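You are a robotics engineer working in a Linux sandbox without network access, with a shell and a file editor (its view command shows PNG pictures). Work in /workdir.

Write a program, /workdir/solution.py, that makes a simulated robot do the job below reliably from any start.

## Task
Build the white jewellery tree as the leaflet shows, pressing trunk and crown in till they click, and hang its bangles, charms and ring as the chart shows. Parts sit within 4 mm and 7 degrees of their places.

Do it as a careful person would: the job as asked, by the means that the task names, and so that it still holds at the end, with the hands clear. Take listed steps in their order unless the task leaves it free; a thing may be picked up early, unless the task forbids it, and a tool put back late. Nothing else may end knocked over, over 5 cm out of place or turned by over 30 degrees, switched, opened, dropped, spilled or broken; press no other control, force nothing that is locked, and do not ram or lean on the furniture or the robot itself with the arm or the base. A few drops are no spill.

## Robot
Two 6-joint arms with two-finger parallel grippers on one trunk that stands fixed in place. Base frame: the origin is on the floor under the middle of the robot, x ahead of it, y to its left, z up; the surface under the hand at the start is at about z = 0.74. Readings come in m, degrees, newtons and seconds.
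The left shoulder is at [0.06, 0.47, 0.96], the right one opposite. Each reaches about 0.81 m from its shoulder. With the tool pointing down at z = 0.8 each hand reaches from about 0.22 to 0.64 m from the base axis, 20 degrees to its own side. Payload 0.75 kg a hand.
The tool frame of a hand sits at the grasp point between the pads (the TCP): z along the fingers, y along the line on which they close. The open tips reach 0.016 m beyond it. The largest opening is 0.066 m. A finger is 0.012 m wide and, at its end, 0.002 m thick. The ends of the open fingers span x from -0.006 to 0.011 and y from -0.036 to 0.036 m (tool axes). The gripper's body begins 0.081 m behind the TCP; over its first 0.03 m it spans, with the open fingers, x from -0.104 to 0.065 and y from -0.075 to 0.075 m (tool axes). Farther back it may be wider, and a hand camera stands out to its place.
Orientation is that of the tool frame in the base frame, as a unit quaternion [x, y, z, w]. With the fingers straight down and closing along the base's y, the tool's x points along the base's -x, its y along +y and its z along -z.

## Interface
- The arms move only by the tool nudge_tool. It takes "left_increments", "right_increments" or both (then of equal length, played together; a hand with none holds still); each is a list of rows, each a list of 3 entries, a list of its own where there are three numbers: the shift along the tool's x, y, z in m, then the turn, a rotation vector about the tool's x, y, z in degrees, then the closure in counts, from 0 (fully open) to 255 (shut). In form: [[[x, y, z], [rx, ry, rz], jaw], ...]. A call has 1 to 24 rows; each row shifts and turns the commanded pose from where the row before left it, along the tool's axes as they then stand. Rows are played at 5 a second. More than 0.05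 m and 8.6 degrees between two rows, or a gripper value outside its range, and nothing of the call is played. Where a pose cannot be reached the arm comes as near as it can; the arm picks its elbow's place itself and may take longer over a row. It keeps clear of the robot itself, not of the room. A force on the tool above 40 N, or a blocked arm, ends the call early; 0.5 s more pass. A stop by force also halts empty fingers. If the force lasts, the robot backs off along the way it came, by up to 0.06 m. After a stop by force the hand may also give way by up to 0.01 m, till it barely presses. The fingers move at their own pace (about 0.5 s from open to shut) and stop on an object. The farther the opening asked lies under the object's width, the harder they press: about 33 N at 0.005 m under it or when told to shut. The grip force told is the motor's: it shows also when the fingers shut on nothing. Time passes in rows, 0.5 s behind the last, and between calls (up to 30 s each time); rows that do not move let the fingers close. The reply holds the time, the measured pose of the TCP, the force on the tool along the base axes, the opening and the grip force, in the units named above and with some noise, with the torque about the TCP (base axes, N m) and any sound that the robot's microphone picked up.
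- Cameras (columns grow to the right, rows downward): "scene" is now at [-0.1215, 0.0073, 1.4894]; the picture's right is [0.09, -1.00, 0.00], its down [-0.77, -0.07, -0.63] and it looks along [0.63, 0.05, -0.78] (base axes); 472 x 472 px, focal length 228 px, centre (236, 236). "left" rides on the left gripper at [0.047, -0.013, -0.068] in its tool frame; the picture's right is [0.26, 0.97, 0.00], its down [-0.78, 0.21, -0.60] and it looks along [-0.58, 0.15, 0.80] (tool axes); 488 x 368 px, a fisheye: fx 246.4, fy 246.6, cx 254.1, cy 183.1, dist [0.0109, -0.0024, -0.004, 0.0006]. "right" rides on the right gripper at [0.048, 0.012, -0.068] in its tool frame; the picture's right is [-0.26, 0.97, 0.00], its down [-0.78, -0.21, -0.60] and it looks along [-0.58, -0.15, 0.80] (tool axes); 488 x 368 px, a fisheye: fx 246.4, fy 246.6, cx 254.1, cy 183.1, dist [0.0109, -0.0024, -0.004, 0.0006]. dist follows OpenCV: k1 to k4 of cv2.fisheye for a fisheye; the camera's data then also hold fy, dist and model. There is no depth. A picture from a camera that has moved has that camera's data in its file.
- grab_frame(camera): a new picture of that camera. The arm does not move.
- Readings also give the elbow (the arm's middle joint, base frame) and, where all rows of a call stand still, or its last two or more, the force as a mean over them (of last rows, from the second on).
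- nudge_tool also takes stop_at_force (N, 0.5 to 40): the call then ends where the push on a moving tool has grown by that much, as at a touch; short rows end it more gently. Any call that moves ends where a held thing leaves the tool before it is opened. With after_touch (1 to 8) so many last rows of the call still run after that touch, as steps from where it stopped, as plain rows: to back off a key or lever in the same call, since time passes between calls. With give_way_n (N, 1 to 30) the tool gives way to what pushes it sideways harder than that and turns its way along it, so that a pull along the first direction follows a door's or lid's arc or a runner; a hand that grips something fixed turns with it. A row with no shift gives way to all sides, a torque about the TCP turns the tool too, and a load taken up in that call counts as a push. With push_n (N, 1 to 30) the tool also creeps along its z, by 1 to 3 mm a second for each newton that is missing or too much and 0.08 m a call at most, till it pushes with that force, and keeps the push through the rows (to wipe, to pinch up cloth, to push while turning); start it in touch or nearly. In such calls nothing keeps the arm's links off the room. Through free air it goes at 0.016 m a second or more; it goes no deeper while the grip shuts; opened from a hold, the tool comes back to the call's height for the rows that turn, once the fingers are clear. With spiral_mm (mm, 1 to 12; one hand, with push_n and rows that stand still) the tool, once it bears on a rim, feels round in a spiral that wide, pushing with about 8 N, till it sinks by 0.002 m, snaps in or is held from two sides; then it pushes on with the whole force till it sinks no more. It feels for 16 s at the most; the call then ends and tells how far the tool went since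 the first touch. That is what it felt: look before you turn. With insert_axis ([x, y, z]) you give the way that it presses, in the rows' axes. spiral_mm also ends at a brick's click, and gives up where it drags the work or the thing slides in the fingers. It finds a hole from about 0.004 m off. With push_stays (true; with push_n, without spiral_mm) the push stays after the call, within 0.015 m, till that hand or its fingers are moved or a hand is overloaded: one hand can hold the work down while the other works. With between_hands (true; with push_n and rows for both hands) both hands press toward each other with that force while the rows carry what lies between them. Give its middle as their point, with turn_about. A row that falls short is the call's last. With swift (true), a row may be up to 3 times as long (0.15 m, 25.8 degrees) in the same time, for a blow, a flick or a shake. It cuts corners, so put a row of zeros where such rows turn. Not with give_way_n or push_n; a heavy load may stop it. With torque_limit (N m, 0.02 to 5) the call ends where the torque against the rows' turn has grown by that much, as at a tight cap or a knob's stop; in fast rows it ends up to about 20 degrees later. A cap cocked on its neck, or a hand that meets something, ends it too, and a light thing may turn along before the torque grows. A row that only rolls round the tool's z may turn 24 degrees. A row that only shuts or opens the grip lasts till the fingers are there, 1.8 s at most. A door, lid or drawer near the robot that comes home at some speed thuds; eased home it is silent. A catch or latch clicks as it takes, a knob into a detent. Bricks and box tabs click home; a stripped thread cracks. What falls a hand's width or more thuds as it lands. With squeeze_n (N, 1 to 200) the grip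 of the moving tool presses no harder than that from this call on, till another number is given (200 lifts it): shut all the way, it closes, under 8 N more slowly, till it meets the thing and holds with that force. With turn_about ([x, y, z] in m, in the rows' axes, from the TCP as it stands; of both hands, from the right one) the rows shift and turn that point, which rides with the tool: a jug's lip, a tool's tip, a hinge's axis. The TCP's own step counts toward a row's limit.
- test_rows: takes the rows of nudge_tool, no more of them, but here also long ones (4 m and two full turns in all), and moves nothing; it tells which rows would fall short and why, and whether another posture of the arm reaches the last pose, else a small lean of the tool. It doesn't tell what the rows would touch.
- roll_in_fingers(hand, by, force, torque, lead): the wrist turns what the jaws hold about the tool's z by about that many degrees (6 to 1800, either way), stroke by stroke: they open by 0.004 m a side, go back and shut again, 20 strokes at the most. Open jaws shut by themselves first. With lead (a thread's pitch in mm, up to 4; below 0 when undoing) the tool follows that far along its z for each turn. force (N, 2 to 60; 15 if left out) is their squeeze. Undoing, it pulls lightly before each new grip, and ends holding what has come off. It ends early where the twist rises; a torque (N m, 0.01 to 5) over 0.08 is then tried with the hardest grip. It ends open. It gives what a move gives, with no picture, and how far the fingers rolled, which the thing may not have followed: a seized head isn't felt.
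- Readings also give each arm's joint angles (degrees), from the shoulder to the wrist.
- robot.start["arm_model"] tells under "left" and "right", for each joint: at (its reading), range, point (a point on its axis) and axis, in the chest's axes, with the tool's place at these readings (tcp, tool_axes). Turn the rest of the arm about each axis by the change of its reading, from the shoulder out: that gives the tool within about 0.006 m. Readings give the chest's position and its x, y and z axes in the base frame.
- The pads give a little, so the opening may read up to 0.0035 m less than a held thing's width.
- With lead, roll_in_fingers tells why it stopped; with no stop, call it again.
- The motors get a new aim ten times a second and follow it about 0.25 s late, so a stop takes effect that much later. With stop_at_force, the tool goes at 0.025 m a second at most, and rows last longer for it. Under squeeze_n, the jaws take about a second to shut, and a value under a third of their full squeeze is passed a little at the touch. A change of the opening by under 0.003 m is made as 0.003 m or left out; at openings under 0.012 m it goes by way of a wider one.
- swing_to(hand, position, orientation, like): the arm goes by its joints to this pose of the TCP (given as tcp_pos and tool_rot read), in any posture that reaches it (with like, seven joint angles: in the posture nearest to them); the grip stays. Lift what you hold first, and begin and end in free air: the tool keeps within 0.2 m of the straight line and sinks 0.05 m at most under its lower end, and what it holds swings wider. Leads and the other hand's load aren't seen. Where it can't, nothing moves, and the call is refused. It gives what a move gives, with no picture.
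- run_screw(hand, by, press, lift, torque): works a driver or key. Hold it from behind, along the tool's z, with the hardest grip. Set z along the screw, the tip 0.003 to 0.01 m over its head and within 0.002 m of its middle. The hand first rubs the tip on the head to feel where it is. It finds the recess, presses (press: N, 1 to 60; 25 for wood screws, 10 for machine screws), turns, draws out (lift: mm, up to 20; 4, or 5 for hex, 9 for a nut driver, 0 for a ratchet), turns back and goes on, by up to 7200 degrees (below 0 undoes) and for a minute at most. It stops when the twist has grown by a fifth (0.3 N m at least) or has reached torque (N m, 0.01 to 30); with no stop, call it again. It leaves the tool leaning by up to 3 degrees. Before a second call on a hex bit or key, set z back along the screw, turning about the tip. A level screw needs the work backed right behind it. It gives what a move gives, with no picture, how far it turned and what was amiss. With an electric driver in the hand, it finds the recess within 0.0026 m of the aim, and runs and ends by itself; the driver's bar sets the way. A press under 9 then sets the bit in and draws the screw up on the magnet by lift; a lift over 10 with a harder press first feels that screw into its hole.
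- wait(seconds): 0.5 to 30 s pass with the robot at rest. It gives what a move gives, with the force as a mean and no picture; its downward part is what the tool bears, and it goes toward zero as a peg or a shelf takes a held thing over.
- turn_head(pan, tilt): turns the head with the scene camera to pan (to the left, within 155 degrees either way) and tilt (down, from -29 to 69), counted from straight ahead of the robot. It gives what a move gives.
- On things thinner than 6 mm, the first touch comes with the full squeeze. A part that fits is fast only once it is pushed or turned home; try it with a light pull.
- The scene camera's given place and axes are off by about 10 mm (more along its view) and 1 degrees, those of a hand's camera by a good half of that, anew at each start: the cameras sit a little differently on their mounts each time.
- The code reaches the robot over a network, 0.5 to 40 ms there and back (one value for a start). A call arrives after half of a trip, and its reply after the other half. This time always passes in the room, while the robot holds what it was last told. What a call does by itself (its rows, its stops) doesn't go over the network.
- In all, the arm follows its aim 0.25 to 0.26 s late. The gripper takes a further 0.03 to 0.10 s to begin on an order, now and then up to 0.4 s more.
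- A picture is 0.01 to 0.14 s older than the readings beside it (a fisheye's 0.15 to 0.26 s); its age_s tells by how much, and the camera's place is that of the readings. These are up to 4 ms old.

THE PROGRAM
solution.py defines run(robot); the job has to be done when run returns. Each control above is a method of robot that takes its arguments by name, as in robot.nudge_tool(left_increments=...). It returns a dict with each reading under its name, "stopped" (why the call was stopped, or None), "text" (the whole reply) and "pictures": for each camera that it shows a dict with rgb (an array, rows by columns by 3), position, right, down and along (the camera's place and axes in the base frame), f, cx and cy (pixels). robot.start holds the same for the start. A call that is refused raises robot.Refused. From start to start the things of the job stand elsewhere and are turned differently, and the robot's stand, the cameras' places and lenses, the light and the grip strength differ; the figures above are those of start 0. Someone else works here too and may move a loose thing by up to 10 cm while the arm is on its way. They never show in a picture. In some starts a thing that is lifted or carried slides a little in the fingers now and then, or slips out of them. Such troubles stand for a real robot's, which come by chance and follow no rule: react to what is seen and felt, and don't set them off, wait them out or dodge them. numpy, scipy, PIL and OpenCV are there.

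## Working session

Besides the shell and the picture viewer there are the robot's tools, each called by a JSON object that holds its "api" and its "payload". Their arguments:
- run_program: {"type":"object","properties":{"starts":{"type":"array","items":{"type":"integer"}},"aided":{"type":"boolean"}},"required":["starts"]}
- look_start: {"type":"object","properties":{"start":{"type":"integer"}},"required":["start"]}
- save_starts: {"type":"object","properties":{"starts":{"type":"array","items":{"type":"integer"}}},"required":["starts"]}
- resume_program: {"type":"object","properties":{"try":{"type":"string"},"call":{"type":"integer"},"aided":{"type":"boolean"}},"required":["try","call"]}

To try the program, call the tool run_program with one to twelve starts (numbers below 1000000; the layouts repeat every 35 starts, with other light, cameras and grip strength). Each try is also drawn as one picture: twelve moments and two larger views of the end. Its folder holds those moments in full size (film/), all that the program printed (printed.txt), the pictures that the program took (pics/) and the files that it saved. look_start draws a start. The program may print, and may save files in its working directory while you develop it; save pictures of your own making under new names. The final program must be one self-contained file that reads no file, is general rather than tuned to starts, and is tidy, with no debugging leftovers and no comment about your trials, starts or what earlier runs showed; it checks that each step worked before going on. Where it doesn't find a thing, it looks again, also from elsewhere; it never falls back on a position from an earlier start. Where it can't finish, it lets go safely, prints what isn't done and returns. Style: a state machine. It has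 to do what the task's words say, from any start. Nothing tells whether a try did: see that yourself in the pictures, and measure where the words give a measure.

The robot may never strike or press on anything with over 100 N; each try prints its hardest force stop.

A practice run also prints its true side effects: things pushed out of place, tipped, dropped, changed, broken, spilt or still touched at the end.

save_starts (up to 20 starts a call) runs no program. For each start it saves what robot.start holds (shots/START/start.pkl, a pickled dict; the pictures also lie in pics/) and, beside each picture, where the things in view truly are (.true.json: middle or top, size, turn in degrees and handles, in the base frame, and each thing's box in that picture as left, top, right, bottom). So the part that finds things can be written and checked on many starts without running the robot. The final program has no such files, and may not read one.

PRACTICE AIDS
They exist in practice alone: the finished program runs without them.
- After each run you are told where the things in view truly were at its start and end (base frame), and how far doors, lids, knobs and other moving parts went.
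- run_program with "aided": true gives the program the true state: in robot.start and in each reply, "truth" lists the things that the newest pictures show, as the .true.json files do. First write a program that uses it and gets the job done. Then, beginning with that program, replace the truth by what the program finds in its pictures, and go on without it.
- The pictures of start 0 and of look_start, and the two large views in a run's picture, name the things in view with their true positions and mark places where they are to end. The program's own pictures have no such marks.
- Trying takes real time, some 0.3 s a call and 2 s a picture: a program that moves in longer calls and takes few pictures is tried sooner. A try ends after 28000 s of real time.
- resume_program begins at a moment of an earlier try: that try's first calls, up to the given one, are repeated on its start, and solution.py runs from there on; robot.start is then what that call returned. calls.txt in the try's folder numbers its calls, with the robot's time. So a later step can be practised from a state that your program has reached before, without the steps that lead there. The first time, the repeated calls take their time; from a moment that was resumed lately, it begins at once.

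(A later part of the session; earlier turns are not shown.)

```bash
cd /workdir; cat src/job.py
```

```text
# ---------------------------------------------------------------- the job

State = enum.Enum("State", "BEGIN SURVEY CHOOSE FIND PICK DRAW INSPECT HAND_OVER BRING INSERT PRESS HANG "
                           "RELEASE VERIFY RECOVER SET_DOWN REVIEW FINISH END")
MOST_SETBACKS, MOST_HANDOVERS, MOST_REVIEWS, MOST_ROUNDS = 8, 6, 8, 3


class Job:
    """The state machine. Each state is a method that gives the next state or raises a Setback."""

    def __init__(self, robot):
        self.scene, self.state, self.failed = Scene(robot), State.BEGIN, None
        self.part = self.grasp = self.turn = self.closing = self.last_place = self.mouth = None
        self.setbacks = self.handovers = self.reviews = 0
        self.shunned, self.early, self.shaken, self.reviewed = [], False, False, False

    def run(self):
        while self.state is not State.END:
            dev.checkpoint(self)
            try:
                self.state = getattr(self, self.state.name.lower())()
            except Setback as setback:
                print(f"{self.state.name.lower()}: {setback}")
                dev.note("SETBACK", self.state.name, setback)
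                self.setbacks += 1
                self.failed = self.failed if self.state is State.RECOVER else self.state
                self.state = State.RECOVER if self.setbacks < 2 * MOST_SETBACKS else State.END
        undone = [part.name for part in self.scene.parts if not part.placed]
        print("Not in place: " + ", ".join(undone) if undone else "The tree is built and hung.")

    # Getting to know the table

    def begin(self):
        scene = self.scene
        for arm in scene.arms:
            arm.ease()
            arm.travel([PARKED], stay=True)
        view = scene.picture("scene")
        if not find_tray(scene, view):
            scene.arms[0].call(scene.robot.turn_head, pan=(0, 15, -15)[self.setbacks % 3], tilt=50)
            raise Setback("the tray is not in sight")
        dev.note("tray", scene.tray.T[:3, 3] * 1e3)
        view.set_balance(np.median(white_samples(view, scene.foot) + [np.ones(3)], 0))
        find_signs(scene, view)
        for arm in scene.arms:
            arm.travel([rad([0, 8 - 4 * self.setbacks, 90, 0, 92, 0])], stay=True)
            if not find_mount(scene, arm):
                raise Setback(f"the {arm.hand} camera does not show its fingers")
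            dev.note("mount", twist(inv(MOUNT[arm.hand]) @ arm.mount) * U)
        for part in scene.parts:
            part.found = part.presume_in_slot(scene.tray)
        return State.SURVEY

    def survey(self):
        scene = self.scene
        box = scene.tray.T[:3, 3] + WORKTOP
        views = scan(scene, box, 0.26)
        dev.note("views", len(views), [arm.balance for arm in scene.arms])
        if self.part:
            rebase(scene, views)
        for sign in scene.signs:
            refit(scene, views, sign.doubt((20, 12, 0), (0, 0, 7)))
        for part in scene.parts:
            if not part.placed:
                part.found = part.presume_in_slot(scene.tray) and refit(scene, views, part) > 0
        hunt(scene, views, box)
        if self.part and not self.part.found:
            raise Setback(f"the {self.part.name} is nowhere to be seen")
        return State.FIND if self.part else State.CHOOSE

    # One part after the other

    def choose(self):
        """Take the next part in the leaflet's order, but first move aside any that it would shut in."""
        scene = self.scene
        self.setbacks, self.shunned, self.grasp, self.last_place = 0, [], None, None
        if self.shaken and self.reviews < MOST_REVIEWS:
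            self.part = None
            return State.REVIEW
        waiting = [part for part in scene.parts if not part.placed and part.times_given_up < MOST_ROUNDS]
        for part in waiting:
            part.support, part.seat = part.home
        due = min((part for part in waiting if part.support is scene.foot or part.support.placed),
                  key=lambda part: part.times_given_up, default=None)
        shut_in = (part for part in waiting if due and due.peg and part is not due and part.found and not part.parent
                   and not part.times_given_up and part.middle[0] > scene.foot.T[0, 3] - 0.08
                   and Planner(scene, part).shut_in_by(due))
        self.part = next(shut_in, due)
        self.early = self.part is not due
        if self.part is None:
            return State.FINISH if self.reviewed or self.reviews >= MOST_REVIEWS else State.REVIEW
        self.reviewed = False
        return State.PICK if self.part.found and self.part.parent is scene.tray else State.FIND

    def find(self):
        scene, part, arm = self.scene, self.part, self.holder
        place, self.last_place = part.middle if part.found else self.last_place, None
        if not (part.found and examine(scene, part)) and place is not None:
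            box = np.array([place - 0.09, place + 0.09] if arm else [np.r_[place[:2] - 0.13, TABLE], place + mm(130, 130, 30)])
            hunt(scene, scan(scene, box, 0.2), box)
            part.found = part.found and examine(scene, part)
        if not arm:
            return State.PICK if part.found else State.SURVEY
        if not part.found:
            part.parent, part.local, part.found = arm.tool, inv(self.grasp["T"]), True
            return State.SET_DOWN
        self.note_hold(arm)
        return State.INSPECT

    def pick(self):
        part, planner, self.handovers = self.part, self.planner(0.0004 * min(self.setbacks, 4)), 0
        part.support, part.seat = part.home
        choice = None if self.early else planner.first_grasp()
        if choice is None and planner.divert():
            choice = planner.first_grasp()
        if choice is None:
            self.setbacks += 2
            raise Setback(f"no hand can take the {part.name}")
        dev.note("plan", choice[0].hand, dev.cost, "home" if part.homeward else part.seat[:3, 3] * 1e3)
        lifts, mouth = planner.lifts(), part.T[2, 3] if part.stands else None
        self.take(*choice)
        self.holder.way_out, self.mouth = [shifted(self.holder.tool.T, lift) for lift in lifts], mouth
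        return State.DRAW

    def draw(self):
        """Bring the held part into free air. A peg is eased out of its socket, where it would jam."""
        part, arm = self.part, self.holder
        start, tip, moves = arm.tool.T, apply(part.local, -part.peg * EZ), [np.zeros(3)]
        while self.mouth and apply(arm.tool.T, tip)[2] < self.mouth + 0.001:
            if len(moves) > 7 and moves[-1][2] - moves[-8][2] < 0.002:
                part.attach(None)
                self.let_go(arm)
                raise Setback(f"the {part.name} does not come out")
            slow = len(moves) > 1 and moves[-1][2] - moves[-2][2] < 0.0015
            arm.correct(shifted(start, moves[-1] * [-0.7, -0.7, 1] + 0.005 * EZ), tip, 0.001 * slow)
            moves.append(apply(arm.tool.T, tip) - apply(start, tip))
            dev.note("drawn", (apply(arm.tool.T, tip) - apply(start, tip)) * 1e3, "%.1f" % gap(start, arm.tool.T)[1], arm.reply[arm.hand + "_contact_force"])
        self.mouth = None
        arm.withdraw()
        dev.note("rose", (arm.tool.T - start)[:3, 3] * 1e3, arm.reply[arm.hand + "_contact_force"])
        return State.INSPECT

    def inspect(self):
        arm = self.holder
        self.check_hold(arm, slip=2)
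        planner = self.planner(0.003)
        if self.part.hides_turn:
            self.show_peg(planner)
        cost = planner.placing(arm, present_grasp(arm))[0][0]
        dev.note("place cost %.1f" % cost)
        return State.BRING if cost < 25 + 5 * max(self.handovers - 2, 0) else State.HAND_OVER

    def hand_over(self):
        scene, giver = self.scene, self.holder
        self.handovers += 1
        cost, grasp, joints = self.planner(0.001).passing(giver, present_grasp(giver)[0])
        if not joints or self.handovers > MOST_HANDOVERS:
            self.handovers = MOST_HANDOVERS - 2
            return State.INSPECT if self.part.homeward and self.planner(0.003).divert() else State.SET_DOWN
        dev.note("pass", "%.1f" % cost, *deg(joints).round())
        scene.move(giver, joints[0])
        self.check_hold(giver)
        self.take(giver.other, grasp, joints[1])
        self.let_go(giver)
        return State.INSPECT

    def bring(self):
        scene, part, arm = self.scene, self.part, self.holder
        cost, form, q = self.planner(0.003).placing(arm, present_grasp(arm))
        self.turn = inv(part.goal) @ form[0]
        first = self.tool_for(part.way[0])
        scene.move(arm, arm.follow([blend(self.tool_for(part.way[-1]), first, s) for s in (0.3, 0.6, 1)], q[0])[-1])
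        own = unit((part.goal[:3, 3] - arm.camera()[:3, 3])[:2])
        stops = part.goal[:3, 3] + part.way @ part.support.T[:3, :3].T + 0.004 * EZ
        points = np.vstack([np.resize(stops, (12, 3)), part.beads[spread_out(part.beads[:, :3], 8), :3]])
        tools = [self.tool_for(offset) for a, b in itertools.pairwise(part.way[::-1]) for offset in (a, (a + b) / 2)]
        coming = arm.follow(tools + [backed(tools[0], back) for back in (STANDOFF / 2, STANDOFF)])
        scene.take_post(arm.other, points, 0.11 if part.peg else 0.15,
                        lambda sights: 5 * np.abs(sights[:, :2] @ own) + 6 * np.abs(sights[:, 2] + 0.45), 0, coming)
        return State.INSERT if part.peg else State.HANG

    def insert(self):
        part, arm = self.part, self.holder
        arm.heard_click, arm.way_out, heights, tip = False, [arm.tool.T], [], -part.peg * EZ
        self.mouth = part.goal[2, 3]
        for _ in range(26):
            self.check_approach()
            *aside, height = self.offset()
            depth, tilt = part.peg - height, gap(part.T, part.goal @ self.turn)[1]
            dev.note("at", self.offset() * 1e3, "tilt %.1f" % tilt, arm.reply[arm.hand + "_contact_force"][2], arm.urge[1])
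            balks = sum(earlier - height < 0.0008 for earlier in heights)
            if norm(aside) < 0.003 and height < (0.009 if part.clicks else 0.001 + 0.0005 * min(balks, 3)):
                return State.PRESS if part.clicks else State.RELEASE
            if balks > 6:
                break
            if depth < -0.006 or norm(aside) > 0.003 or depth < 0.001 and (norm(aside) > 0.002 or tilt > 3):
                arm.settle(self.tool_for((part.peg + 0.0035) * EZ), 0.0013, apply(part.T, tip))
                heights = []
                continue
            if depth < 0.003:
                aim = self.tool_for((height - 0.002) * EZ, (0, 0, 0, 3, -3, 6, -6)[balks])
            else:
                aim = shifted(blend(arm.tool.T, self.tool_for(height * EZ), 0.5), -0.003 * EZ)
            stir = (0.0013 + 0.0003 * min(balks, 3)) * (0.0002 < depth < 0.003 or balks > 0)
            arm.correct(aim, apply(part.local, tip), stir, firm=bool(depth > 0.001 or balks))
            heights += [height] * bool(depth > -0.0025)
        raise Setback(f"the {part.name} does not go in")

    def press(self):
        part, arm = self.part, self.holder
        for force in range(2, 36, 4):
            if arm.heard_click:
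                return State.RELEASE
            arm.push(self.tool_for(max(self.offset()[2] - 0.004, 0) * EZ), -min(force, 30) * part.support.T[:3, 2])
            dev.note("pushed", force, self.offset() * 1e3, arm.reply[arm.hand + "_contact_force"], arm.opening)
        arm.rest()
        self.check_approach()
        if self.offset()[2] > 0.0008:
            raise Setback(f"the {part.name} does not click")
        return State.RELEASE

    def hang(self):
        part, arm = self.part, self.holder
        for k, offset in enumerate(part.way):
            self.check_approach()
            dev.note("at", self.offset() * 1e3)
            if k or norm(self.offset() - offset) > part.slack:
                arm.way_out.insert(0, arm.tool.T)
                within = min(part.slack, 0.002) if k == len(part.way) - 1 else part.slack
                arm.glide(self.tool_for(offset), within, part.T[:3, 3], pace=0.007)
        return State.RELEASE

    def release(self):
        part, arm = self.part, self.holder
        arm.rest()
        part.attach(part.support)
        self.let_go(arm)
        turns = self.turn @ part.symmetries
        part.local = part.seat @ turns[np.trace(turns, axis1=1, axis2=2).argmax()]
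        return State.VERIFY

    def verify(self):
        scene, part = self.scene, self.part
        part.doubt(*((1.5, 3) if part.peg else (4, 8)))
        if not scene.watch(part, *scene.arms) or not part.sits():
            examine(scene, part)
        dev.note("VERIFY", part.name, part.found, part.sits(), self.offset() * 1e3, twist(inv(part.nearest_turn(part.goal)) @ part.T) * U)
        if not (part.found and part.sits()):
            self.last_place = part.middle
            raise Setback(f"the {part.name} does not sit in its place")
        part.placed = part.homeward
        part.times_given_up += not (part.homeward or self.early)
        return State.CHOOSE

    # When something has gone wrong, and at the end

    def recover(self):
        scene, part, holder = self.scene, self.part, self.holder
        if holder:
            holder.rest(3)
            if holder.opening < 0.3 * self.grasp["width"] - 0.0005:
                holder.held, part.found, self.last_place, self.mouth = None, False, part.middle, None
        if self.failed in (State.DRAW, State.INSERT, State.PRESS, State.HANG):
            self.shunned.append(self.grasp["T"])
        if self.holder and self.mouth:
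            self.draw()
        for arm in scene.arms:
            if arm.jaw == 255 and not arm.held:
                arm.set_jaws(arm.opening + JAW_SLACK)
            arm.withdraw()
            if arm.heard_fall:
                arm.heard_fall, self.shaken, scene.misfits = False, True, 3
        spent = self.setbacks >= MOST_SETBACKS
        if part is None:
            return State.FINISH if spent else self.failed
        if scene.misfits > 2 or self.setbacks == 3:
            rebase(scene, scan(scene, scene.foot.T[:3, 3] + [mm(-150, -120, -30), mm(50, 120, 0)], 0.26))
        if self.holder:
            if spent or self.setbacks % 4 == 0:
                return State.SET_DOWN if spent else State.HAND_OVER
            return State.FIND if self.failed is State.INSPECT else State.INSPECT
        part.times_given_up += spent
        return State.CHOOSE if spent else State.FIND

    def set_down(self):
        part, arm = self.part, self.holder
        joints = self.planner(0).resting_place(arm)
        if joints is None:
            raise Setback(f"there is no room to put the {part.name} down")
        self.scene.move(arm, joints)
        arm.way_out = [arm.tool.T]
        arm.glide(shifted(arm.tool.T, -LIFT), pace=0.007)
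        part.attach(None)
        self.let_go(arm, shifted(arm.tool.T, LIFT))
        raise Setback(f"the {part.name} had to be put down")

    def review(self):
        scene, views = self.scene, []
        self.reviews += 1
        for arm, height in itertools.product(scene.arms, (0.05, 0.15, 0.25)):
            points = scene.foot.T[:3, 3] + grid((-0.05, 0.05), SIDE[arm.hand] * mm(0, -70, -140), (height - 0.05, height + 0.05))
            if scene.take_post(arm, points, 0.22, lambda sights: 6 * np.abs(sights[:, 2] + 0.3) - 3 * sights[:, 0]):
                views.append(scene.look(arm))
        amiss = []
        for part in [part for part in scene.parts if part.placed and not part.clicks]:
            if not (refit(scene, views, part.doubt(1.5, 3)) and part.sits()) and not (examine(scene, part) and part.sits()):
                amiss.append(part)
            dev.note("REVIEW", part.name, part.found, part.sits(), twist(inv(part.nearest_turn(part.goal)) @ part.T) * U)
        for part in amiss:
            part.placed = False
            if any(other.placed and other.support is part and other not in amiss for other in scene.parts):
                part.times_given_up = MOST_ROUNDS
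        self.shaken, self.reviewed = False, True
        return State.CHOOSE

    def finish(self):
        for arm in self.scene.arms:
            self.scene.move(arm, PARKED)
        return State.END

    # Steps that the states share

    @property
    def holder(self):
        return next((arm for arm in self.scene.arms if arm.held), None)

    def planner(self, lenience):
        return Planner(self.scene, self.part, self.shunned, lenience)

    def tool_for(self, offset, twisted=0):
        """The tool pose that holds the part at an offset from its place."""
        part = self.part
        return shifted(part.goal @ self.turn @ yawed(0, twisted), part.support.T[:3, :3] @ offset) @ inv(part.local)

    def offset(self):
        """How far the part, or the tip of its peg, is from its place, in the support's axes."""
        part = self.part
        return (apply(part.T, -part.peg * EZ) - apply(part.goal, -part.peg * EZ)) @ part.support.T[:3, :3]

    def note_hold(self, arm):
        self.part.attach(arm.tool)
        arm.held, arm.other.held, arm.way_out, self.closing = self.part, None, [], self.part.local[1, :3]

    def check_hold(self, *arms, beside=(), slip=1):
        """Measure the part in the hand. It turns far more easily about the closing axis than across it."""
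        part, pinch = self.part, self.holder.tool.T @ pose(PINCH)
        part.doubt(0, 0).loosen(slip, (1 + slip / 2, 3 * slip, 1 + slip / 2), pinch)
        part.expected = pinch @ pose(R=rot(cross(part.local[:3, :3] @ self.closing, EY))) @ inv(pinch) @ part.T
        for support in beside:
            support.loosen(0.1, 0.3 * (support is not self.scene.foot), support.T)
        if not self.scene.watch(part, *arms, beside=beside):
            raise Setback(f"the {part.name} is not seen in the hand")
        if np.trace(part.cov[3:, 3:]) < rad(0.7) ** 2:
            self.closing = part.local[1, :3]

    def check_approach(self):
        """Measure the held part against its support, with both cameras."""
        support = self.part.support
        self.check_hold(self.holder, self.holder.other, beside=[support] * self.part.homeward)
        if support.missed and self.part.homeward:
            self.scene.misfits += 2
            raise Setback(f"the place of the {self.part.name} is not seen")

    def show_peg(self, planner):
        """Hold the part's peg up to the other hand's camera, to see how it is turned."""
        part, arm = self.part, self.holder
        turn = rot(rad(35) * EY)
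        viewer = pose(-0.135 * turn @ SIGHT - turn @ arm.other.mount[:3, 3], turn)
        _, *joints = planner.meeting(arm, present_grasp(arm)[0], {"T": viewer})
        if joints[0] is None:
            raise Setback(f"the peg of the {part.name} cannot be shown")
        for each, q in zip((arm, arm.other), joints):
            self.scene.move(each, q)
        arm.other.set_jaws(FULL_OPENING)
        part.doubt(1.5, (3, 3, 60))
        if not self.scene.watch(part, arm, arm.other, starts=np.outer(rad([-36, -18, 18, 36]), np.r_[0, 0, 0, EZ])):
            raise Setback(f"the peg of the {part.name} is not seen")
        self.note_hold(arm)

    def widest(self, arm, tool, width):
        """The widest opening for which there is room at a grasp."""
        tools, part = np.array([backed(tool, back) for back in (0, 0.015, 0.03)]), self.part
        openings = np.minimum(width + JAW_SLACK + mm(0, 6, 14), FULL_OPENING)
        room = np.array([[space.hand_room(tools, opening).min() for opening in openings]
                         for space in (self.scene.space(arm, part), Space(arm, part.beads, []))])
        return openings[(room >= np.minimum(room[:, :1], 0.008) - 0.0005).all(0)].max()

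    def take(self, arm, grasp, q):
        scene, part = self.scene, self.part
        try:
            arm.set_jaws(self.widest(arm, part.T @ grasp["T"], grasp["width"]), rest=0)
            scene.move(arm, arm.follow([backed(part.T @ grasp["T"], back) for back in (0.025, STANDOFF)], q)[-1])
            planned, arm.way_out = part.T @ grasp["T"], [arm.tool.T]
            for back, within in ((0.02, 0.003), (0, 0.0015)):
                part.loosen(1, 1)
                seen, target = scene.watch(part, arm), part.T @ grasp["T"]
                roomy = scene.space(arm, part).hand_room(target[None], arm.opening)[0] > 0.005
                if not seen or max(np.divide(gap(planned, target), (0.02, 20) if roomy else (0.007, 10))) > 1:
                    raise Setback(f"the {part.name} is not where it was")
                arm.glide(backed(target, back), within, pace=0.008)
            arm.set_jaws(0, rest=0)
            arm.rest(4)
            dev.note("grip", arm.hand, arm.opening, grasp["width"], arm.reply[arm.hand + "_grip_force"], apply(grasp["T"], mm(3, 0, 9)) * 1e3)
            if not 0.5 * grasp["width"] - 0.0012 < arm.opening < grasp["width"] + 0.004:
                raise Setback(f"the fingers have missed the {part.name}")
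        except Setback:
            self.shunned.append(grasp["T"])
            raise
        self.grasp = grasp
        self.note_hold(arm)

    def let_go(self, arm, clear=None):
        self.mouth = None
        arm.held, arm.way_out = None, [backed(arm.tool.T, STANDOFF) if clear is None else clear]
        arm.set_jaws(self.widest(arm, arm.tool.T, arm.opening + 0.002), rest=2)
        arm.withdraw()


def run(robot):
    Job(robot).run()
```

```bash
cd /workdir; cat src/scene.py src/find.py
```

```text
# ---------------------------------------------------------------- the scene

SIGHT = unit([-0.26, 0, 0.96])


def posture_cost(q, room):
    """Dislike of joint limits and of a straight wrist; endless beyond the limits."""
    cost = 2 * ramp(room, rad(12), 0) + 2 * ramp(np.abs(q[..., 4]), rad(20), rad(5))
    return np.where((room > 0) & (np.abs(q[..., 4]) > 1.5 * STRAIGHT_WRIST), cost, np.inf)


class Scene:
    """Both arms, and all that they have seen of the table."""

    def __init__(self, robot):
        self.robot = robot
        self.arms = [Arm(robot, hand) for hand in HANDS]
        self.arms[0].other, self.arms[1].other = self.arms[::-1]
        self.tray = Node(pose([0.45, 0, TABLE]), tray_shape())
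        self.foot = Node(pose(mm(*FOOT_PLACE)), foot_shape(), self.tray).doubt([1, 1, 0.05], [0.02, 0.02, 0.5])
        self.room = [Node(np.eye(4), stand_shape()), Node(np.eye(4), surroundings_shape(), self.tray)]
        self.parts, self.signs, self.misfits = kit(self.foot), [], 0

    def bodies(self):
        return [self.tray, self.foot] + self.signs + [part for part in self.parts if part.found]

    def space(self, arm, without=None, alone=False):
        """The room that an arm has; `alone` leaves out the other arm, which can be moved away."""
        other = arm.other
        left_out = (without, arm.held, other.held if alone else None)
        beads = [body.beads for body in self.bodies() if body not in left_out]
        boxes = [(inv(body.T @ pose(box[:3])), box[3:], apply(body.T, box[:3])[2] + box[5])
                 for body in self.bodies() + self.room if not len(body.shape.beads) for box in body.shape.boxes]
        load = None
        if arm.held and arm.held is not without:
            load = np.c_[apply(arm.held.local, arm.held.shape.beads[:, :3]), arm.held.shape.beads[:, 3]]
        return Space(arm, np.vstack(beads + ([] if alone else [other.beads()])), boxes, load)

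    def solids(self):
        """The space that all known things take up, without the robot."""
        return self.space(self.arms[0], alone=True)

    def move(self, arm, goal):
        """Bring an arm to a posture through free air, sending the other away if it is in the way."""
        space, other = self.space(arm), arm.other
        crowded = space.room(goal[None]) < min(0.02, self.space(arm, alone=True).room(goal[None])[0] - 0.001)
        path = None if crowded and not other.held else space.route(goal)
        if path is None and not other.held and norm(other.q - PARKED) > 0.2:
            other.travel(self.space(other).route(PARKED) or [other.q], stay=True)
            path = self.space(arm).route(goal)
        if path is None:
            raise Setback(f"the {arm.hand} arm has no free way")
        arm.way_out = []
        arm.travel(path, stay=True)

    # Looking

    def picture(self, camera, node=None, balance=(1, 1, 1)):
        view = View(self.robot.grab_frame(camera=camera)["pictures"][camera], node, balance)
        for arm in self.arms:
            for corners in arm.gripper.pieces(arm.opening)[:5 if arm.hand == camera else None]:
                view.cover(apply(arm.tool.T, corners))
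            if arm.hand != camera:
                links, cube = arm.links(arm.q)[:, :3], 0.04 * grid(*[(-1, 1)] * 3)
                for a, b in ((SHOULDER[arm.hand], links[0]), (links[0], links[-2]), links[-2:]):
                    view.cover(np.vstack([a + cube, b + cube]))
        return view

    def look(self, arm):
        """Take a picture with a hand, and learn from the fixed things in it where the hand is."""
        view = self.picture(arm.hand, arm.camera_node(), arm.balance)
        stem = [self.foot] + [part for part in self.parts if part.placed and part.clicks]
        for part in stem[1:]:
            part.loosen(0.05, 0.1, part.T)
        if locate([(view, mark) for mark in [self.tray] + stem], [view.node] + stem, self.bodies(), 0.38, 12):
            arm.learn(view.node)
            self.misfits = self.misfits + 1 if self.foot.missed else self.misfits // 2
        else:
            self.misfits += view.sees(apply(self.tray.T, self.tray.shape.samples[:, :3]), 0.4).mean() > 0.15
        view.node, view.arm = arm.camera_node(), arm
        if len(arm.whites) < 150:
            arm.whites += white_samples(view, self.foot)
        return view

    def vantage(self, arm, points, distance, dislike, height=0.0, coming=()):
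        """A posture in free air from which the hand's camera sees some points, or None.

        It keeps well clear of the other arm's coming postures, and looks past the first of them.
        """
        count, target = 3000, points.mean(0)
        tools = random_poses(count)
        sights, stretch = tools[:, :3, :3] @ SIGHT, random.uniform(0, 1, count) ** 2
        eyes = target - sights * distance * (1 + stretch[:, None])
        tools[:, :3, 3] = eyes - tools[:, :3, :3] @ arm.mount[:3, 3]
        q, room = arm.solve(tools)
        cost = posture_cost(q, room) + 2 * norm((q - arm.q) * LEVERS, axis=2) + (dislike(sights) + 3 * stretch)[:, None]
        q, cost = q[np.arange(count), cost.argmin(1)], cost.min(1)
        cost[apply_each(tools, np.vstack(arm.gripper.pieces(FULL_OPENING)))[..., 2].min(1) < TABLE + height] = np.inf
        spaces = [self.space(arm)] + [Space(arm, arm.other.beads(each), []) for each in coming]
        best, least = None, np.inf
        for rank, some in enumerate(np.argsort(cost)[:600].reshape(15, -1)):
            some = some[cost[some] < least - 0.25 * rank]
            for space, margin in zip(spaces, [0.022] + [0.029] * len(coming)):
                some = some[space.room(q[some], FULL_OPENING) > margin]
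            for k in some:
                seen = arm.field.shows(arm.field.pixels(apply(inv(tools[k] @ arm.mount), points)), 1.0)
                seen &= ~np.any([space.blocks(eyes[k], points) for space in spaces[:2]], 0)
                total = cost[k] + (25 if len(coming) else 10) * np.mean(~seen)
                best, least = (q[k], total) if total < least else (best, least)
        dev.note("vantage", arm.hand, "%.1f" % least)
        return best

    def take_post(self, arm, *wishes):
        """Bring a hand to a vantage and open it; says whether there was one. Without one the arm is parked."""
        goal = self.vantage(arm, *wishes)
        self.move(arm, PARKED if goal is None else goal)
        if arm.jaw:
            arm.set_jaws(FULL_OPENING)
        return goal is not None

    def look_anew(self, arm, points, distance, views, height=0.0):
        """A view down on some points from another side than earlier views had, or None."""
        middle = points.mean(0)
        earlier = [unit(middle - view.eye) for view in views if view.sees(middle, 2 * distance)]

        def dislike(sights):
            return 8 * np.abs(sights[:, 2] + 0.9) + sum(4 * ramp(norm(sights - old, axis=1), 0.7, 0) for old in earlier)

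        return self.look(arm) if self.take_post(arm, points, distance, dislike, height) else None

    def watch(self, part, *arms, beside=(), starts=()):
        """Fit a part, and others beside it, to new pictures; says how well they bear it out."""
        views, parent = [self.look(arm) for arm in arms], part.parent
        for view in views:
            if view.arm.held is part:
                part.attach(view.node)
        bodies = [part, *beside]
        share = locate(list(itertools.product(views, bodies)), bodies + [view.node for view in views],
                       self.bodies(), part.least_share, 8, starts, stray=4)
        for view in views if share else ():
            view.arm.learn(view.node)
        part.attach(parent)
        part.expected = None
        return share


def locate(pairs, free, occluders, least_share, least_weight, starts=(), stray=1):
    """Fit nodes, searching within the doubt of the first; gives the share of it that edges bear out.

    Where that fits poorly, the first node may stray by so many times its doubt, if it gains well by that.
    If it is not seen, the share is 0 and the nodes stay as they were.
    """
    node, saved, doubt = free[0], [each.local for each in free], free[0].cov
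    outlines = [o for o in (Outline(view, body, occluders) for view, body in pairs) if len(o.uv)]
    if not outlines:
        return 0.0
    slopes = np.vstack([o.slopes(node) for o in outlines])
    blur, results = np.sqrt(np.mean(dot(slopes @ doubt, slopes))), []
    for scale in sorted({1, stray}):
        steps = [np.zeros(6), *starts]
        if scale > 1 and max(result[1] for result in results) > 0.6:
            break
        if blur * scale > 3:
            guesses = 1.3 * scale * random.multivariate_normal(np.zeros(6), doubt, 3000)
            steps += list(guesses[np.argsort(-search(outlines, node, guesses, 4))[:4]])
        for step in steps:
            node.cov = doubt * scale ** 2
            fitted, cov = fit(pairs, free, occluders, (12, 8, 4, 2.5) if blur * scale > 2 else (6, 3), step)
            share, weight = agreement(fitted, node if node.shape else None)
            share *= weight > least_weight
            results.append((share - 0.12 * (scale > 1), share, fitted, cov, [each.local for each in free]))
            for each, local in zip(free, saved):
                each.local, node.cov = local, doubt
            if share > 0.7 and not len(starts):
                break
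    merit, share, fitted, cov, poses = max(results, key=lambda result: result[0])
    dev.note("locate", getattr(node, "name", "camera"), "blur %.1f share %.2f w %.0f" % (blur, share, agreement(fitted, node if node.shape else None)[1]), merit > least_share, "STRAY from %.2f" % results[0][1] if merit < share else "", twist(inv(saved[0]) @ poses[0]) * U, np.sqrt(np.diag(cov))[:6] * U, "|", *["%.2f/%.0f" % agreement(fitted, b) for b in dict.fromkeys(b for _, b in pairs) if b is not node])
    dev.show(list(dict.fromkeys(v for v, _ in pairs))[-2:], fitted, getattr(node, "name", "camera"))
    for _, body in pairs:
        borne_out, weight = agreement(fitted, body)
        body.missed = weight > 25 and borne_out < 0.2
    if merit <= least_share:
        return 0.0
    for k, each in enumerate(free):
        each.local, each.cov = poses[k], cov[6 * k:6 * k + 6, 6 * k:6 * k + 6]
    return share


def white_samples(view, foot):
    """Colours of the white foot's top, scaled to their mean."""
    points = apply(foot.T, grid(mm(-45, -25, 15, 30), np.linspace(-0.08, 0.08, 10), [0]))
    uv = view.project(points)
    colours = np.float32(view.raw[view.cells(uv[view.shows(uv, 1.0)])])
    colours = colours[(colours.min(1) > 70) & (colours.max(1) < 252)]
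    return list(colours.mean(1, keepdims=True) / colours)


# ----------------------------------------------------------- finding things

WORKTOP = np.array([[-0.21, -0.53, 0], [0.28, 0.36, 0.1]])


def find_tray(scene, view):
    """Place the tray by a picture of the scene camera; says whether it was seen."""
    tray, marks, results = scene.tray, [scene.tray, scene.foot], []
    tray.local = middle = pose([0.45, 0, TABLE])
    outlines = [Outline(view, mark, marks) for mark in marks]
    steps = grid(np.arange(-0.2, 0.25, 0.006), np.arange(-0.25, 0.25, 0.006), [0], [0], [0], rad([-2, 0, 2]))
    scores = search(outlines, tray, steps, 2)
    for _ in range(5):
        step = steps[scores.argmax()]
        scores[norm(steps[:, :2] - step[:2], axis=1) < 0.012] = 0
        tray.local = middle @ untwist(step)
        outlines, _ = fit([(view, mark) for mark in marks], [tray.doubt(15, 1.5)], marks, (4, 3, 2))
        results.append((agreement(outlines)[0], tray.local))
    share, seen = max(results, key=lambda result: result[0])
    heading = deg(math.atan2(seen[1, 0], seen[0, 0]))
    tray.local = yawed(np.r_[seen[:2, 3], TABLE], heading if abs(heading) > 4 else 0)
    view.node.local = tray.local @ inv(seen) @ view.node.T
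    return share > 0.3


def find_mount(scene, arm):
    """Find where a hand's camera sits from how it sees the fingers; says whether it did."""
    camera, pairs = Node(MOUNT[arm.hand]).doubt(8, 0.7), []
    for opening in (0.03, 0.047, FULL_OPENING):
        arm.set_jaws(opening, rest=4)
        view = View(scene.robot.grab_frame(camera=arm.hand)["pictures"][arm.hand], camera)
        view.set_balance(200 / np.percentile(view.raw.mean(2), 80))
        pairs += [(view, Node(pose(EY * (side * arm.opening / 2 + 0.0002)), finger_shape(side))) for side in (1, -1)]
    shifts = np.arange(-0.021, 0.0211, 0.0015)
    steps, results = grid(shifts, shifts, shifts, [0], [0], [0]), []
    scores = search([Outline(view, finger, []) for view, finger in pairs[2:]], camera, steps, 6)
    for _ in range(6):
        step, camera.local = steps[scores.argmax()], MOUNT[arm.hand]
        scores[norm(steps - step, axis=1) < 0.004] = 0
        results.append((agreement(fit(pairs, [camera], [], (16, 8, 4, 2.5, 2.5), step)[0])[0], camera.local))
    share, arm.mount = max(results, key=lambda result: result[0])
    camera.local, arm.field = arm.mount, view
    for corners in arm.gripper.pieces(FULL_OPENING)[:5]:
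        view.cover(corners)
    dev.share = share, sorted(r[0] for r in results)
    return share > 0.5


def find_signs(scene, view):
    """Place the leaflet and the chart, white cards on the wooden table, by a picture of the scene camera."""
    places = grid(scene.tray.T[0, 3] + np.arange(0.15, 0.5, 0.008), np.arange(-0.6, 0.7, 0.01), [TABLE + 0.004])
    scene.signs, white, wood = [], likeness(view.rgb, WHITE), likeness(view.rgb, WOOD)
    for width, height in SIGNS:
        border = np.array([(0, y, 1, 0) for y in np.linspace(-0.45, 0.45, 12)]
                          + [(up, side / 2, 0, -side) for up in np.linspace(0.1, 0.7, 6) for side in (1, -1)])
        inside, outside = [(border[:, :2] * [height, width] + inset * border[:, 2:]) @ [SIGN_UP, EY] / 1e3 for inset in (8, -10)]
        best = []
        for turn in range(-40, 41, 4):
            scores = np.prod([tint[view.cells(view.project(places[:, None] + apply(yawed(0, turn), points)))]
                              for tint, points in ((white, inside), (wood, outside))], 0).mean(1)
            for other in scene.signs:
                scores[np.abs(places[:, 1] - other.T[1, 3]) < 0.28] = 0
            best.append((scores.max(), yawed(places[scores.argmax()], turn)))
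        scene.signs.append(Node(max(best, key=lambda each: each[0])[1], sign_shape(width, height)))
        dev.note("sign", max(b[0] for b in best), twist(scene.signs[-1].T) * U)


def scan(scene, box, distance):
    """Look into a box till each place in it has been seen from several sides; gives the views."""
    (x, y, z), arms = np.transpose(box), [arm for arm in scene.arms if not arm.held]
    points = grid(*[np.linspace(low, high, 2 + int((high - low) / 0.04)) for low, high in (x, y)], np.arange(*z, 0.12) + 0.035)
    points = points[scene.solids().from_boxes(points) > 0]
    near, need, views = norm(points[:, None] - points, axis=2) < 0.13, np.full(len(points), 3.0), []
    for arm in arms:
        own = (SIDE[arm.hand] * (points[:, 1] - scene.foot.T[1, 3]) <= 0) | (len(arms) == 1)
        while (near @ (own * need)).max() > 6:
            wanted = near[(near @ (own * need ** 2)).argmax()] & (need > 0)
            view = scene.look_anew(arm, points[wanted], distance, views, height=0.11)
            views += [view] if view else []
            need = np.maximum(need - np.maximum(view.sees(points, 1.6 * distance) if view else 0, 0.5 * wanted), 0)
    for view in views:
        view.set_balance(view.arm.balance)
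    return views


def patch(view, body):
    """The pixels that a flat, convex body takes up."""
    local = apply(inv(view.node.T) @ body.T, body.shape.samples[:, :3])
    rim, mask = np.int32(np.rint(view.pixels(local[local[:, 2] > 0]))), np.zeros_like(view.clear)
    return (cv2.fillPoly(mask, [cv2.convexHull(rim)], 1) if len(rim) else mask) > 0


def trust(scene, view, on_foot):
    """How far each pixel can speak of a missing part: not where it shows something known."""
    known = np.uint8(np.any([patch(view, sign) for sign in scene.signs], 0))
    known[view.cells(view.project(apply(scene.foot.T, scene.foot.shape.samples[:, :3])))] = 1
    known = cv2.dilate(known, np.ones((7, 7), np.uint8))
    beads = scene.solids().beads
    sizes = beads[:, 3] * view.focal[0] / norm(beads[:, :3] - view.eye, axis=1)
    for (u, v), size in zip(np.rint(view.project(beads[:, :3])), sizes):
        cv2.circle(known, (int(u), int(v)), int(size + 2.5), 1, -1)
    return np.where(on_foot, 0.3, 1) * (known == 0)


def standing_out(scene, view, on_foot, material):
    """How much each pixel looks like a material and unlike the ground behind it."""
    ground = cv2.medianBlur(view.raw, 61)
    if on_foot.any():
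        white = np.where(on_foot[..., None], view.raw, np.uint8(np.median(view.raw[on_foot], 0)))
        ground[on_foot] = cv2.medianBlur(white, 31)[on_foot]
    contrast = np.abs(np.log((view.rgb + 20) / (ground * np.float32(view.balance) + 20))).max(2)
    odd = ramp(contrast * (1 + on_foot), 0.06, 0.16) * likeness(view.rgb, material)
    if material == WHITE:
        uv = view.project(apply(scene.tray.T, grid(range(-145, 150, 15), range(-355, 360, 15), [MAT_TOP]) / 1e3))
        values = view.rgb.mean(2)
        odd *= ramp(values / np.percentile(np.r_[values[view.cells(uv[view.shows(uv, 1.0)])], 40], 35), 1.15, 1.45)
    return cv2.dilate(np.float32(odd), np.ones((3, 3), np.uint8))


class Volume:
    """How well many views agree that each place in and around a box holds some material."""

    CELL = 0.003

    def __init__(self, scene, views, box, material):
        self.low = np.maximum(box[0] - 0.045, [-9, -9, TABLE - 0.006])
        axes = [np.arange(low, high + 0.045, self.CELL, np.float32) for low, high in zip(self.low, box[1])]
        floor = grid(axes[1], axes[0], np.zeros(1, np.float32))[:, [1, 0, 2]]
        votes, voters = np.zeros((2, len(axes[2]), len(floor)), np.float32)
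        for view in views:
            on_foot, back = patch(view, scene.foot), np.float32(inv(view.node.T))
            odd, say = standing_out(scene, view, on_foot, material), trust(scene, view, on_foot)
            say, ground = np.maximum(say, odd * (say > 0)), apply(back, floor)
            for layer, height in enumerate(axes[2]):
                local = ground + height * back[:3, 2]
                distance = np.sqrt(dot(local, local))
                near = np.flatnonzero((distance < 0.55) & (local[:, 2] > 0.5 * distance))
                cells = view.cells(view.pixels(local[near]))
                weight = (view.depth[cells] > distance[near]) * say[cells] * ramp(distance[near], 0.6, 0.3)
                votes[layer, near] += weight * odd[cells]
                voters[layer, near] += weight
        self.values = ramp(votes / (voters + 0.7), 0.25, 0.8).reshape([len(axis) for axis in axes[::-1]])

    def places(self, cells):
        return self.low + self.CELL * np.transpose(np.unravel_index(cells, self.values.shape)[::-1])

    def leave_out(self, space):
        full = np.flatnonzero(self.values)
        margin = np.clip(space.from_boxes(self.places(full)), 0, 0.005)
        self.values.flat[full[space.from_solids(self.places(full)) < margin]] = 0

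    def proposals(self, shape, count):
        """Poses in which a shape fills the volume best."""
        beads = shape.beads[(shape.beads[:, 2] > 0) | (shape.material != WHITE)]
        girth = beads[:, 3] - 0.05 * norm(beads[:, :3] - beads[:, :3].mean(0), axis=1)
        anchor = beads[girth.argmax()]
        inner = beads[:, :3] - anchor[:3]
        halo = (inner[:, None] + (beads[:, None, 3:] + 0.007) * unit(random.normal(size=(len(beads), 20, 3)))).reshape(-1, 3)
        halo = halo[(norm(halo[:, None] - inner, axis=2) - beads[:, 3]).min(1) > 0.006]
        thick = ndimage.gaussian_filter(self.values, max(1, 0.6 * anchor[3] / self.CELL))
        ridge = np.flatnonzero(thick > np.maximum(0.9 * ndimage.maximum_filter(thick, 5), 0.3 * thick.max()))
        if not len(ridge):
            return []
        ridge = ridge[spread_out(self.places(ridge), 500, 0.004)]
        blurred = ndimage.gaussian_filter(ndimage.maximum_filter(self.values, 3) + self.values, 1.2)
        turns = Rotation.random(8000, random)
        offsets = np.intp(np.rint(turns.as_matrix() @ inner[spread_out(inner, 24)].T / self.CELL))
        offsets = np.einsum("nip,i->pn", offsets, np.array(blurred.strides[::-1]) // blurred.itemsize)
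        best = [k for cell in ridge for k in np.argpartition(-blurred.take(cell + offsets, mode="clip").sum(0), 3)[:3]]
        places, turns = np.repeat(self.places(ridge), 3, 0), turns[best].as_matrix()
        inner, halo = inner[spread_out(inner, 50)], halo[spread_out(halo, 50)]
        probes, weights = np.vstack([inner, halo]), np.r_[np.full(len(inner), 1 / len(inner)), np.full(len(halo), -0.7 / len(halo))]
        sharp = ndimage.gaussian_filter(self.values, 0.6)
        for values, size, kept in ((blurred, 1, 200), (blurred, 0.6, 60), (sharp, 0.5, 20), (sharp, 0.25, count)):
            scores = np.full(len(places), -np.inf)
            for k in range(min(60, 12000 // len(places))):
                step = random.normal(size=(2, len(places), 3)) * size * (k > 0)
                moved, turned = places + 0.002 * step[0], turns @ Rotation.from_rotvec(0.1 * step[1]).as_matrix()
                cells = (np.moveaxis(turned @ probes.T + (moved - self.low)[..., None], 1, 0) / self.CELL)[::-1]
                tried = ndimage.map_coordinates(values, cells, order=1) @ weights
                better = tried > scores
                places[better], turns[better], scores[better] = moved[better], turned[better], tried[better]
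            chosen, bodies = [], np.swapaxes(turns @ inner.T, 1, 2) + places[:, None]
            while len(chosen) < kept and scores.max() > 0.15:
                chosen.append(scores.argmax())
                apart = cKDTree(bodies[chosen[-1]]).query(bodies[:, :12])[0].mean(1)
                scores = scores * np.where(apart < 0.004, 0, np.where(apart < 0.03, 0.8 if kept == count else 0.97, 1))
            if not chosen:
                return []
            places, turns = places[chosen], turns[chosen]
        return [pose(place, turn) @ pose(-anchor[:3]) for place, turn in zip(places, turns)]


def refit(scene, views, body):
    """Fit a body to the views that show it best; gives the share of its outline that they bear out, or 0."""
    points = apply(body.T, body.shape.samples[:, :3])
    worth = [view.sees(points, 0.7).mean() / norm(points.mean(0) - view.eye) for view in views]
    pairs = [(views[k], body) for k in np.argsort(worth)[-5:]]
    return locate(pairs, [body], [other for other in scene.bodies() if other not in scene.signs + [body]]
                  + [body] * (body in scene.parts), 0.33, 8)


def rebase(scene, views):
    """Place the tray and the foot anew, for they may have been moved."""
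    scene.misfits = 0
    for body in (scene.tray, scene.foot):
        refit(scene, views, body.doubt((25, 25, 0), (0, 0, 4)))
        dev.note("REBASE", twist(body.local) * U)
        body.doubt((1, 1, 0.05), (0.02, 0.02, 0.5))


def hunt(scene, views, box):
    """Seek all missing parts in some views of a box."""
    volumes = {}
    for (material, _), alike in itertools.groupby([part for part in scene.parts if not part.found],
                                                  lambda part: (part.shape.material, type(part))):
        if material not in volumes:
            volumes = {material: Volume(scene, views, box, material)}
        volume, finds = volumes[material], []
        volume.leave_out(scene.solids())
        dev.volumes = getattr(dev, "volumes", [])[-5:] + [volume.values.max(0)]
        for part in alike:
            for T in volume.proposals(part.shape, 5):
                part.parent, part.local = None, T
                part.doubt(0, 0).loosen(2, 4)
                finds.append((refit(scene, views, part), part, part.local, part.cov))
                dev.note("proposal", part.name, (part.middle - scene.tray.T[:3, 3]) * 1e3, part.T[:3, 2], "%.2f" % finds[-1][0])
        for share, part, T, cov in sorted(finds, key=lambda find: -find[0]):
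            if share and not part.found:
                part.local, part.cov = T, cov
                part.found = np.mean(scene.solids().from_solids(part.beads[:, :3]) < -0.0025) < 0.2
                dev.note("FOUND", part.name, part.found, "%.2f" % share, (part.middle - scene.tray.T[:3, 3]) * 1e3, part.T[:3, 2])


def examine(scene, part):
    """Look at a part closely from three sides, and note whether it is there."""
    views, points = [], part.beads[spread_out(part.beads[:, :3], 12), :3]
    arms = sorted([arm for arm in scene.arms if not arm.held], key=lambda arm: norm(SHOULDER[arm.hand] - part.middle))
    for arm in np.repeat(arms, 3):
        view = len(views) < 3 and scene.look_anew(arm, points, 0.15, views)
        views += [view] if view else []
    part.doubt(0, 0).loosen(2.5, 4)
    part.found = bool(views) and refit(scene, views, part) > 0.38
    return part.found
```

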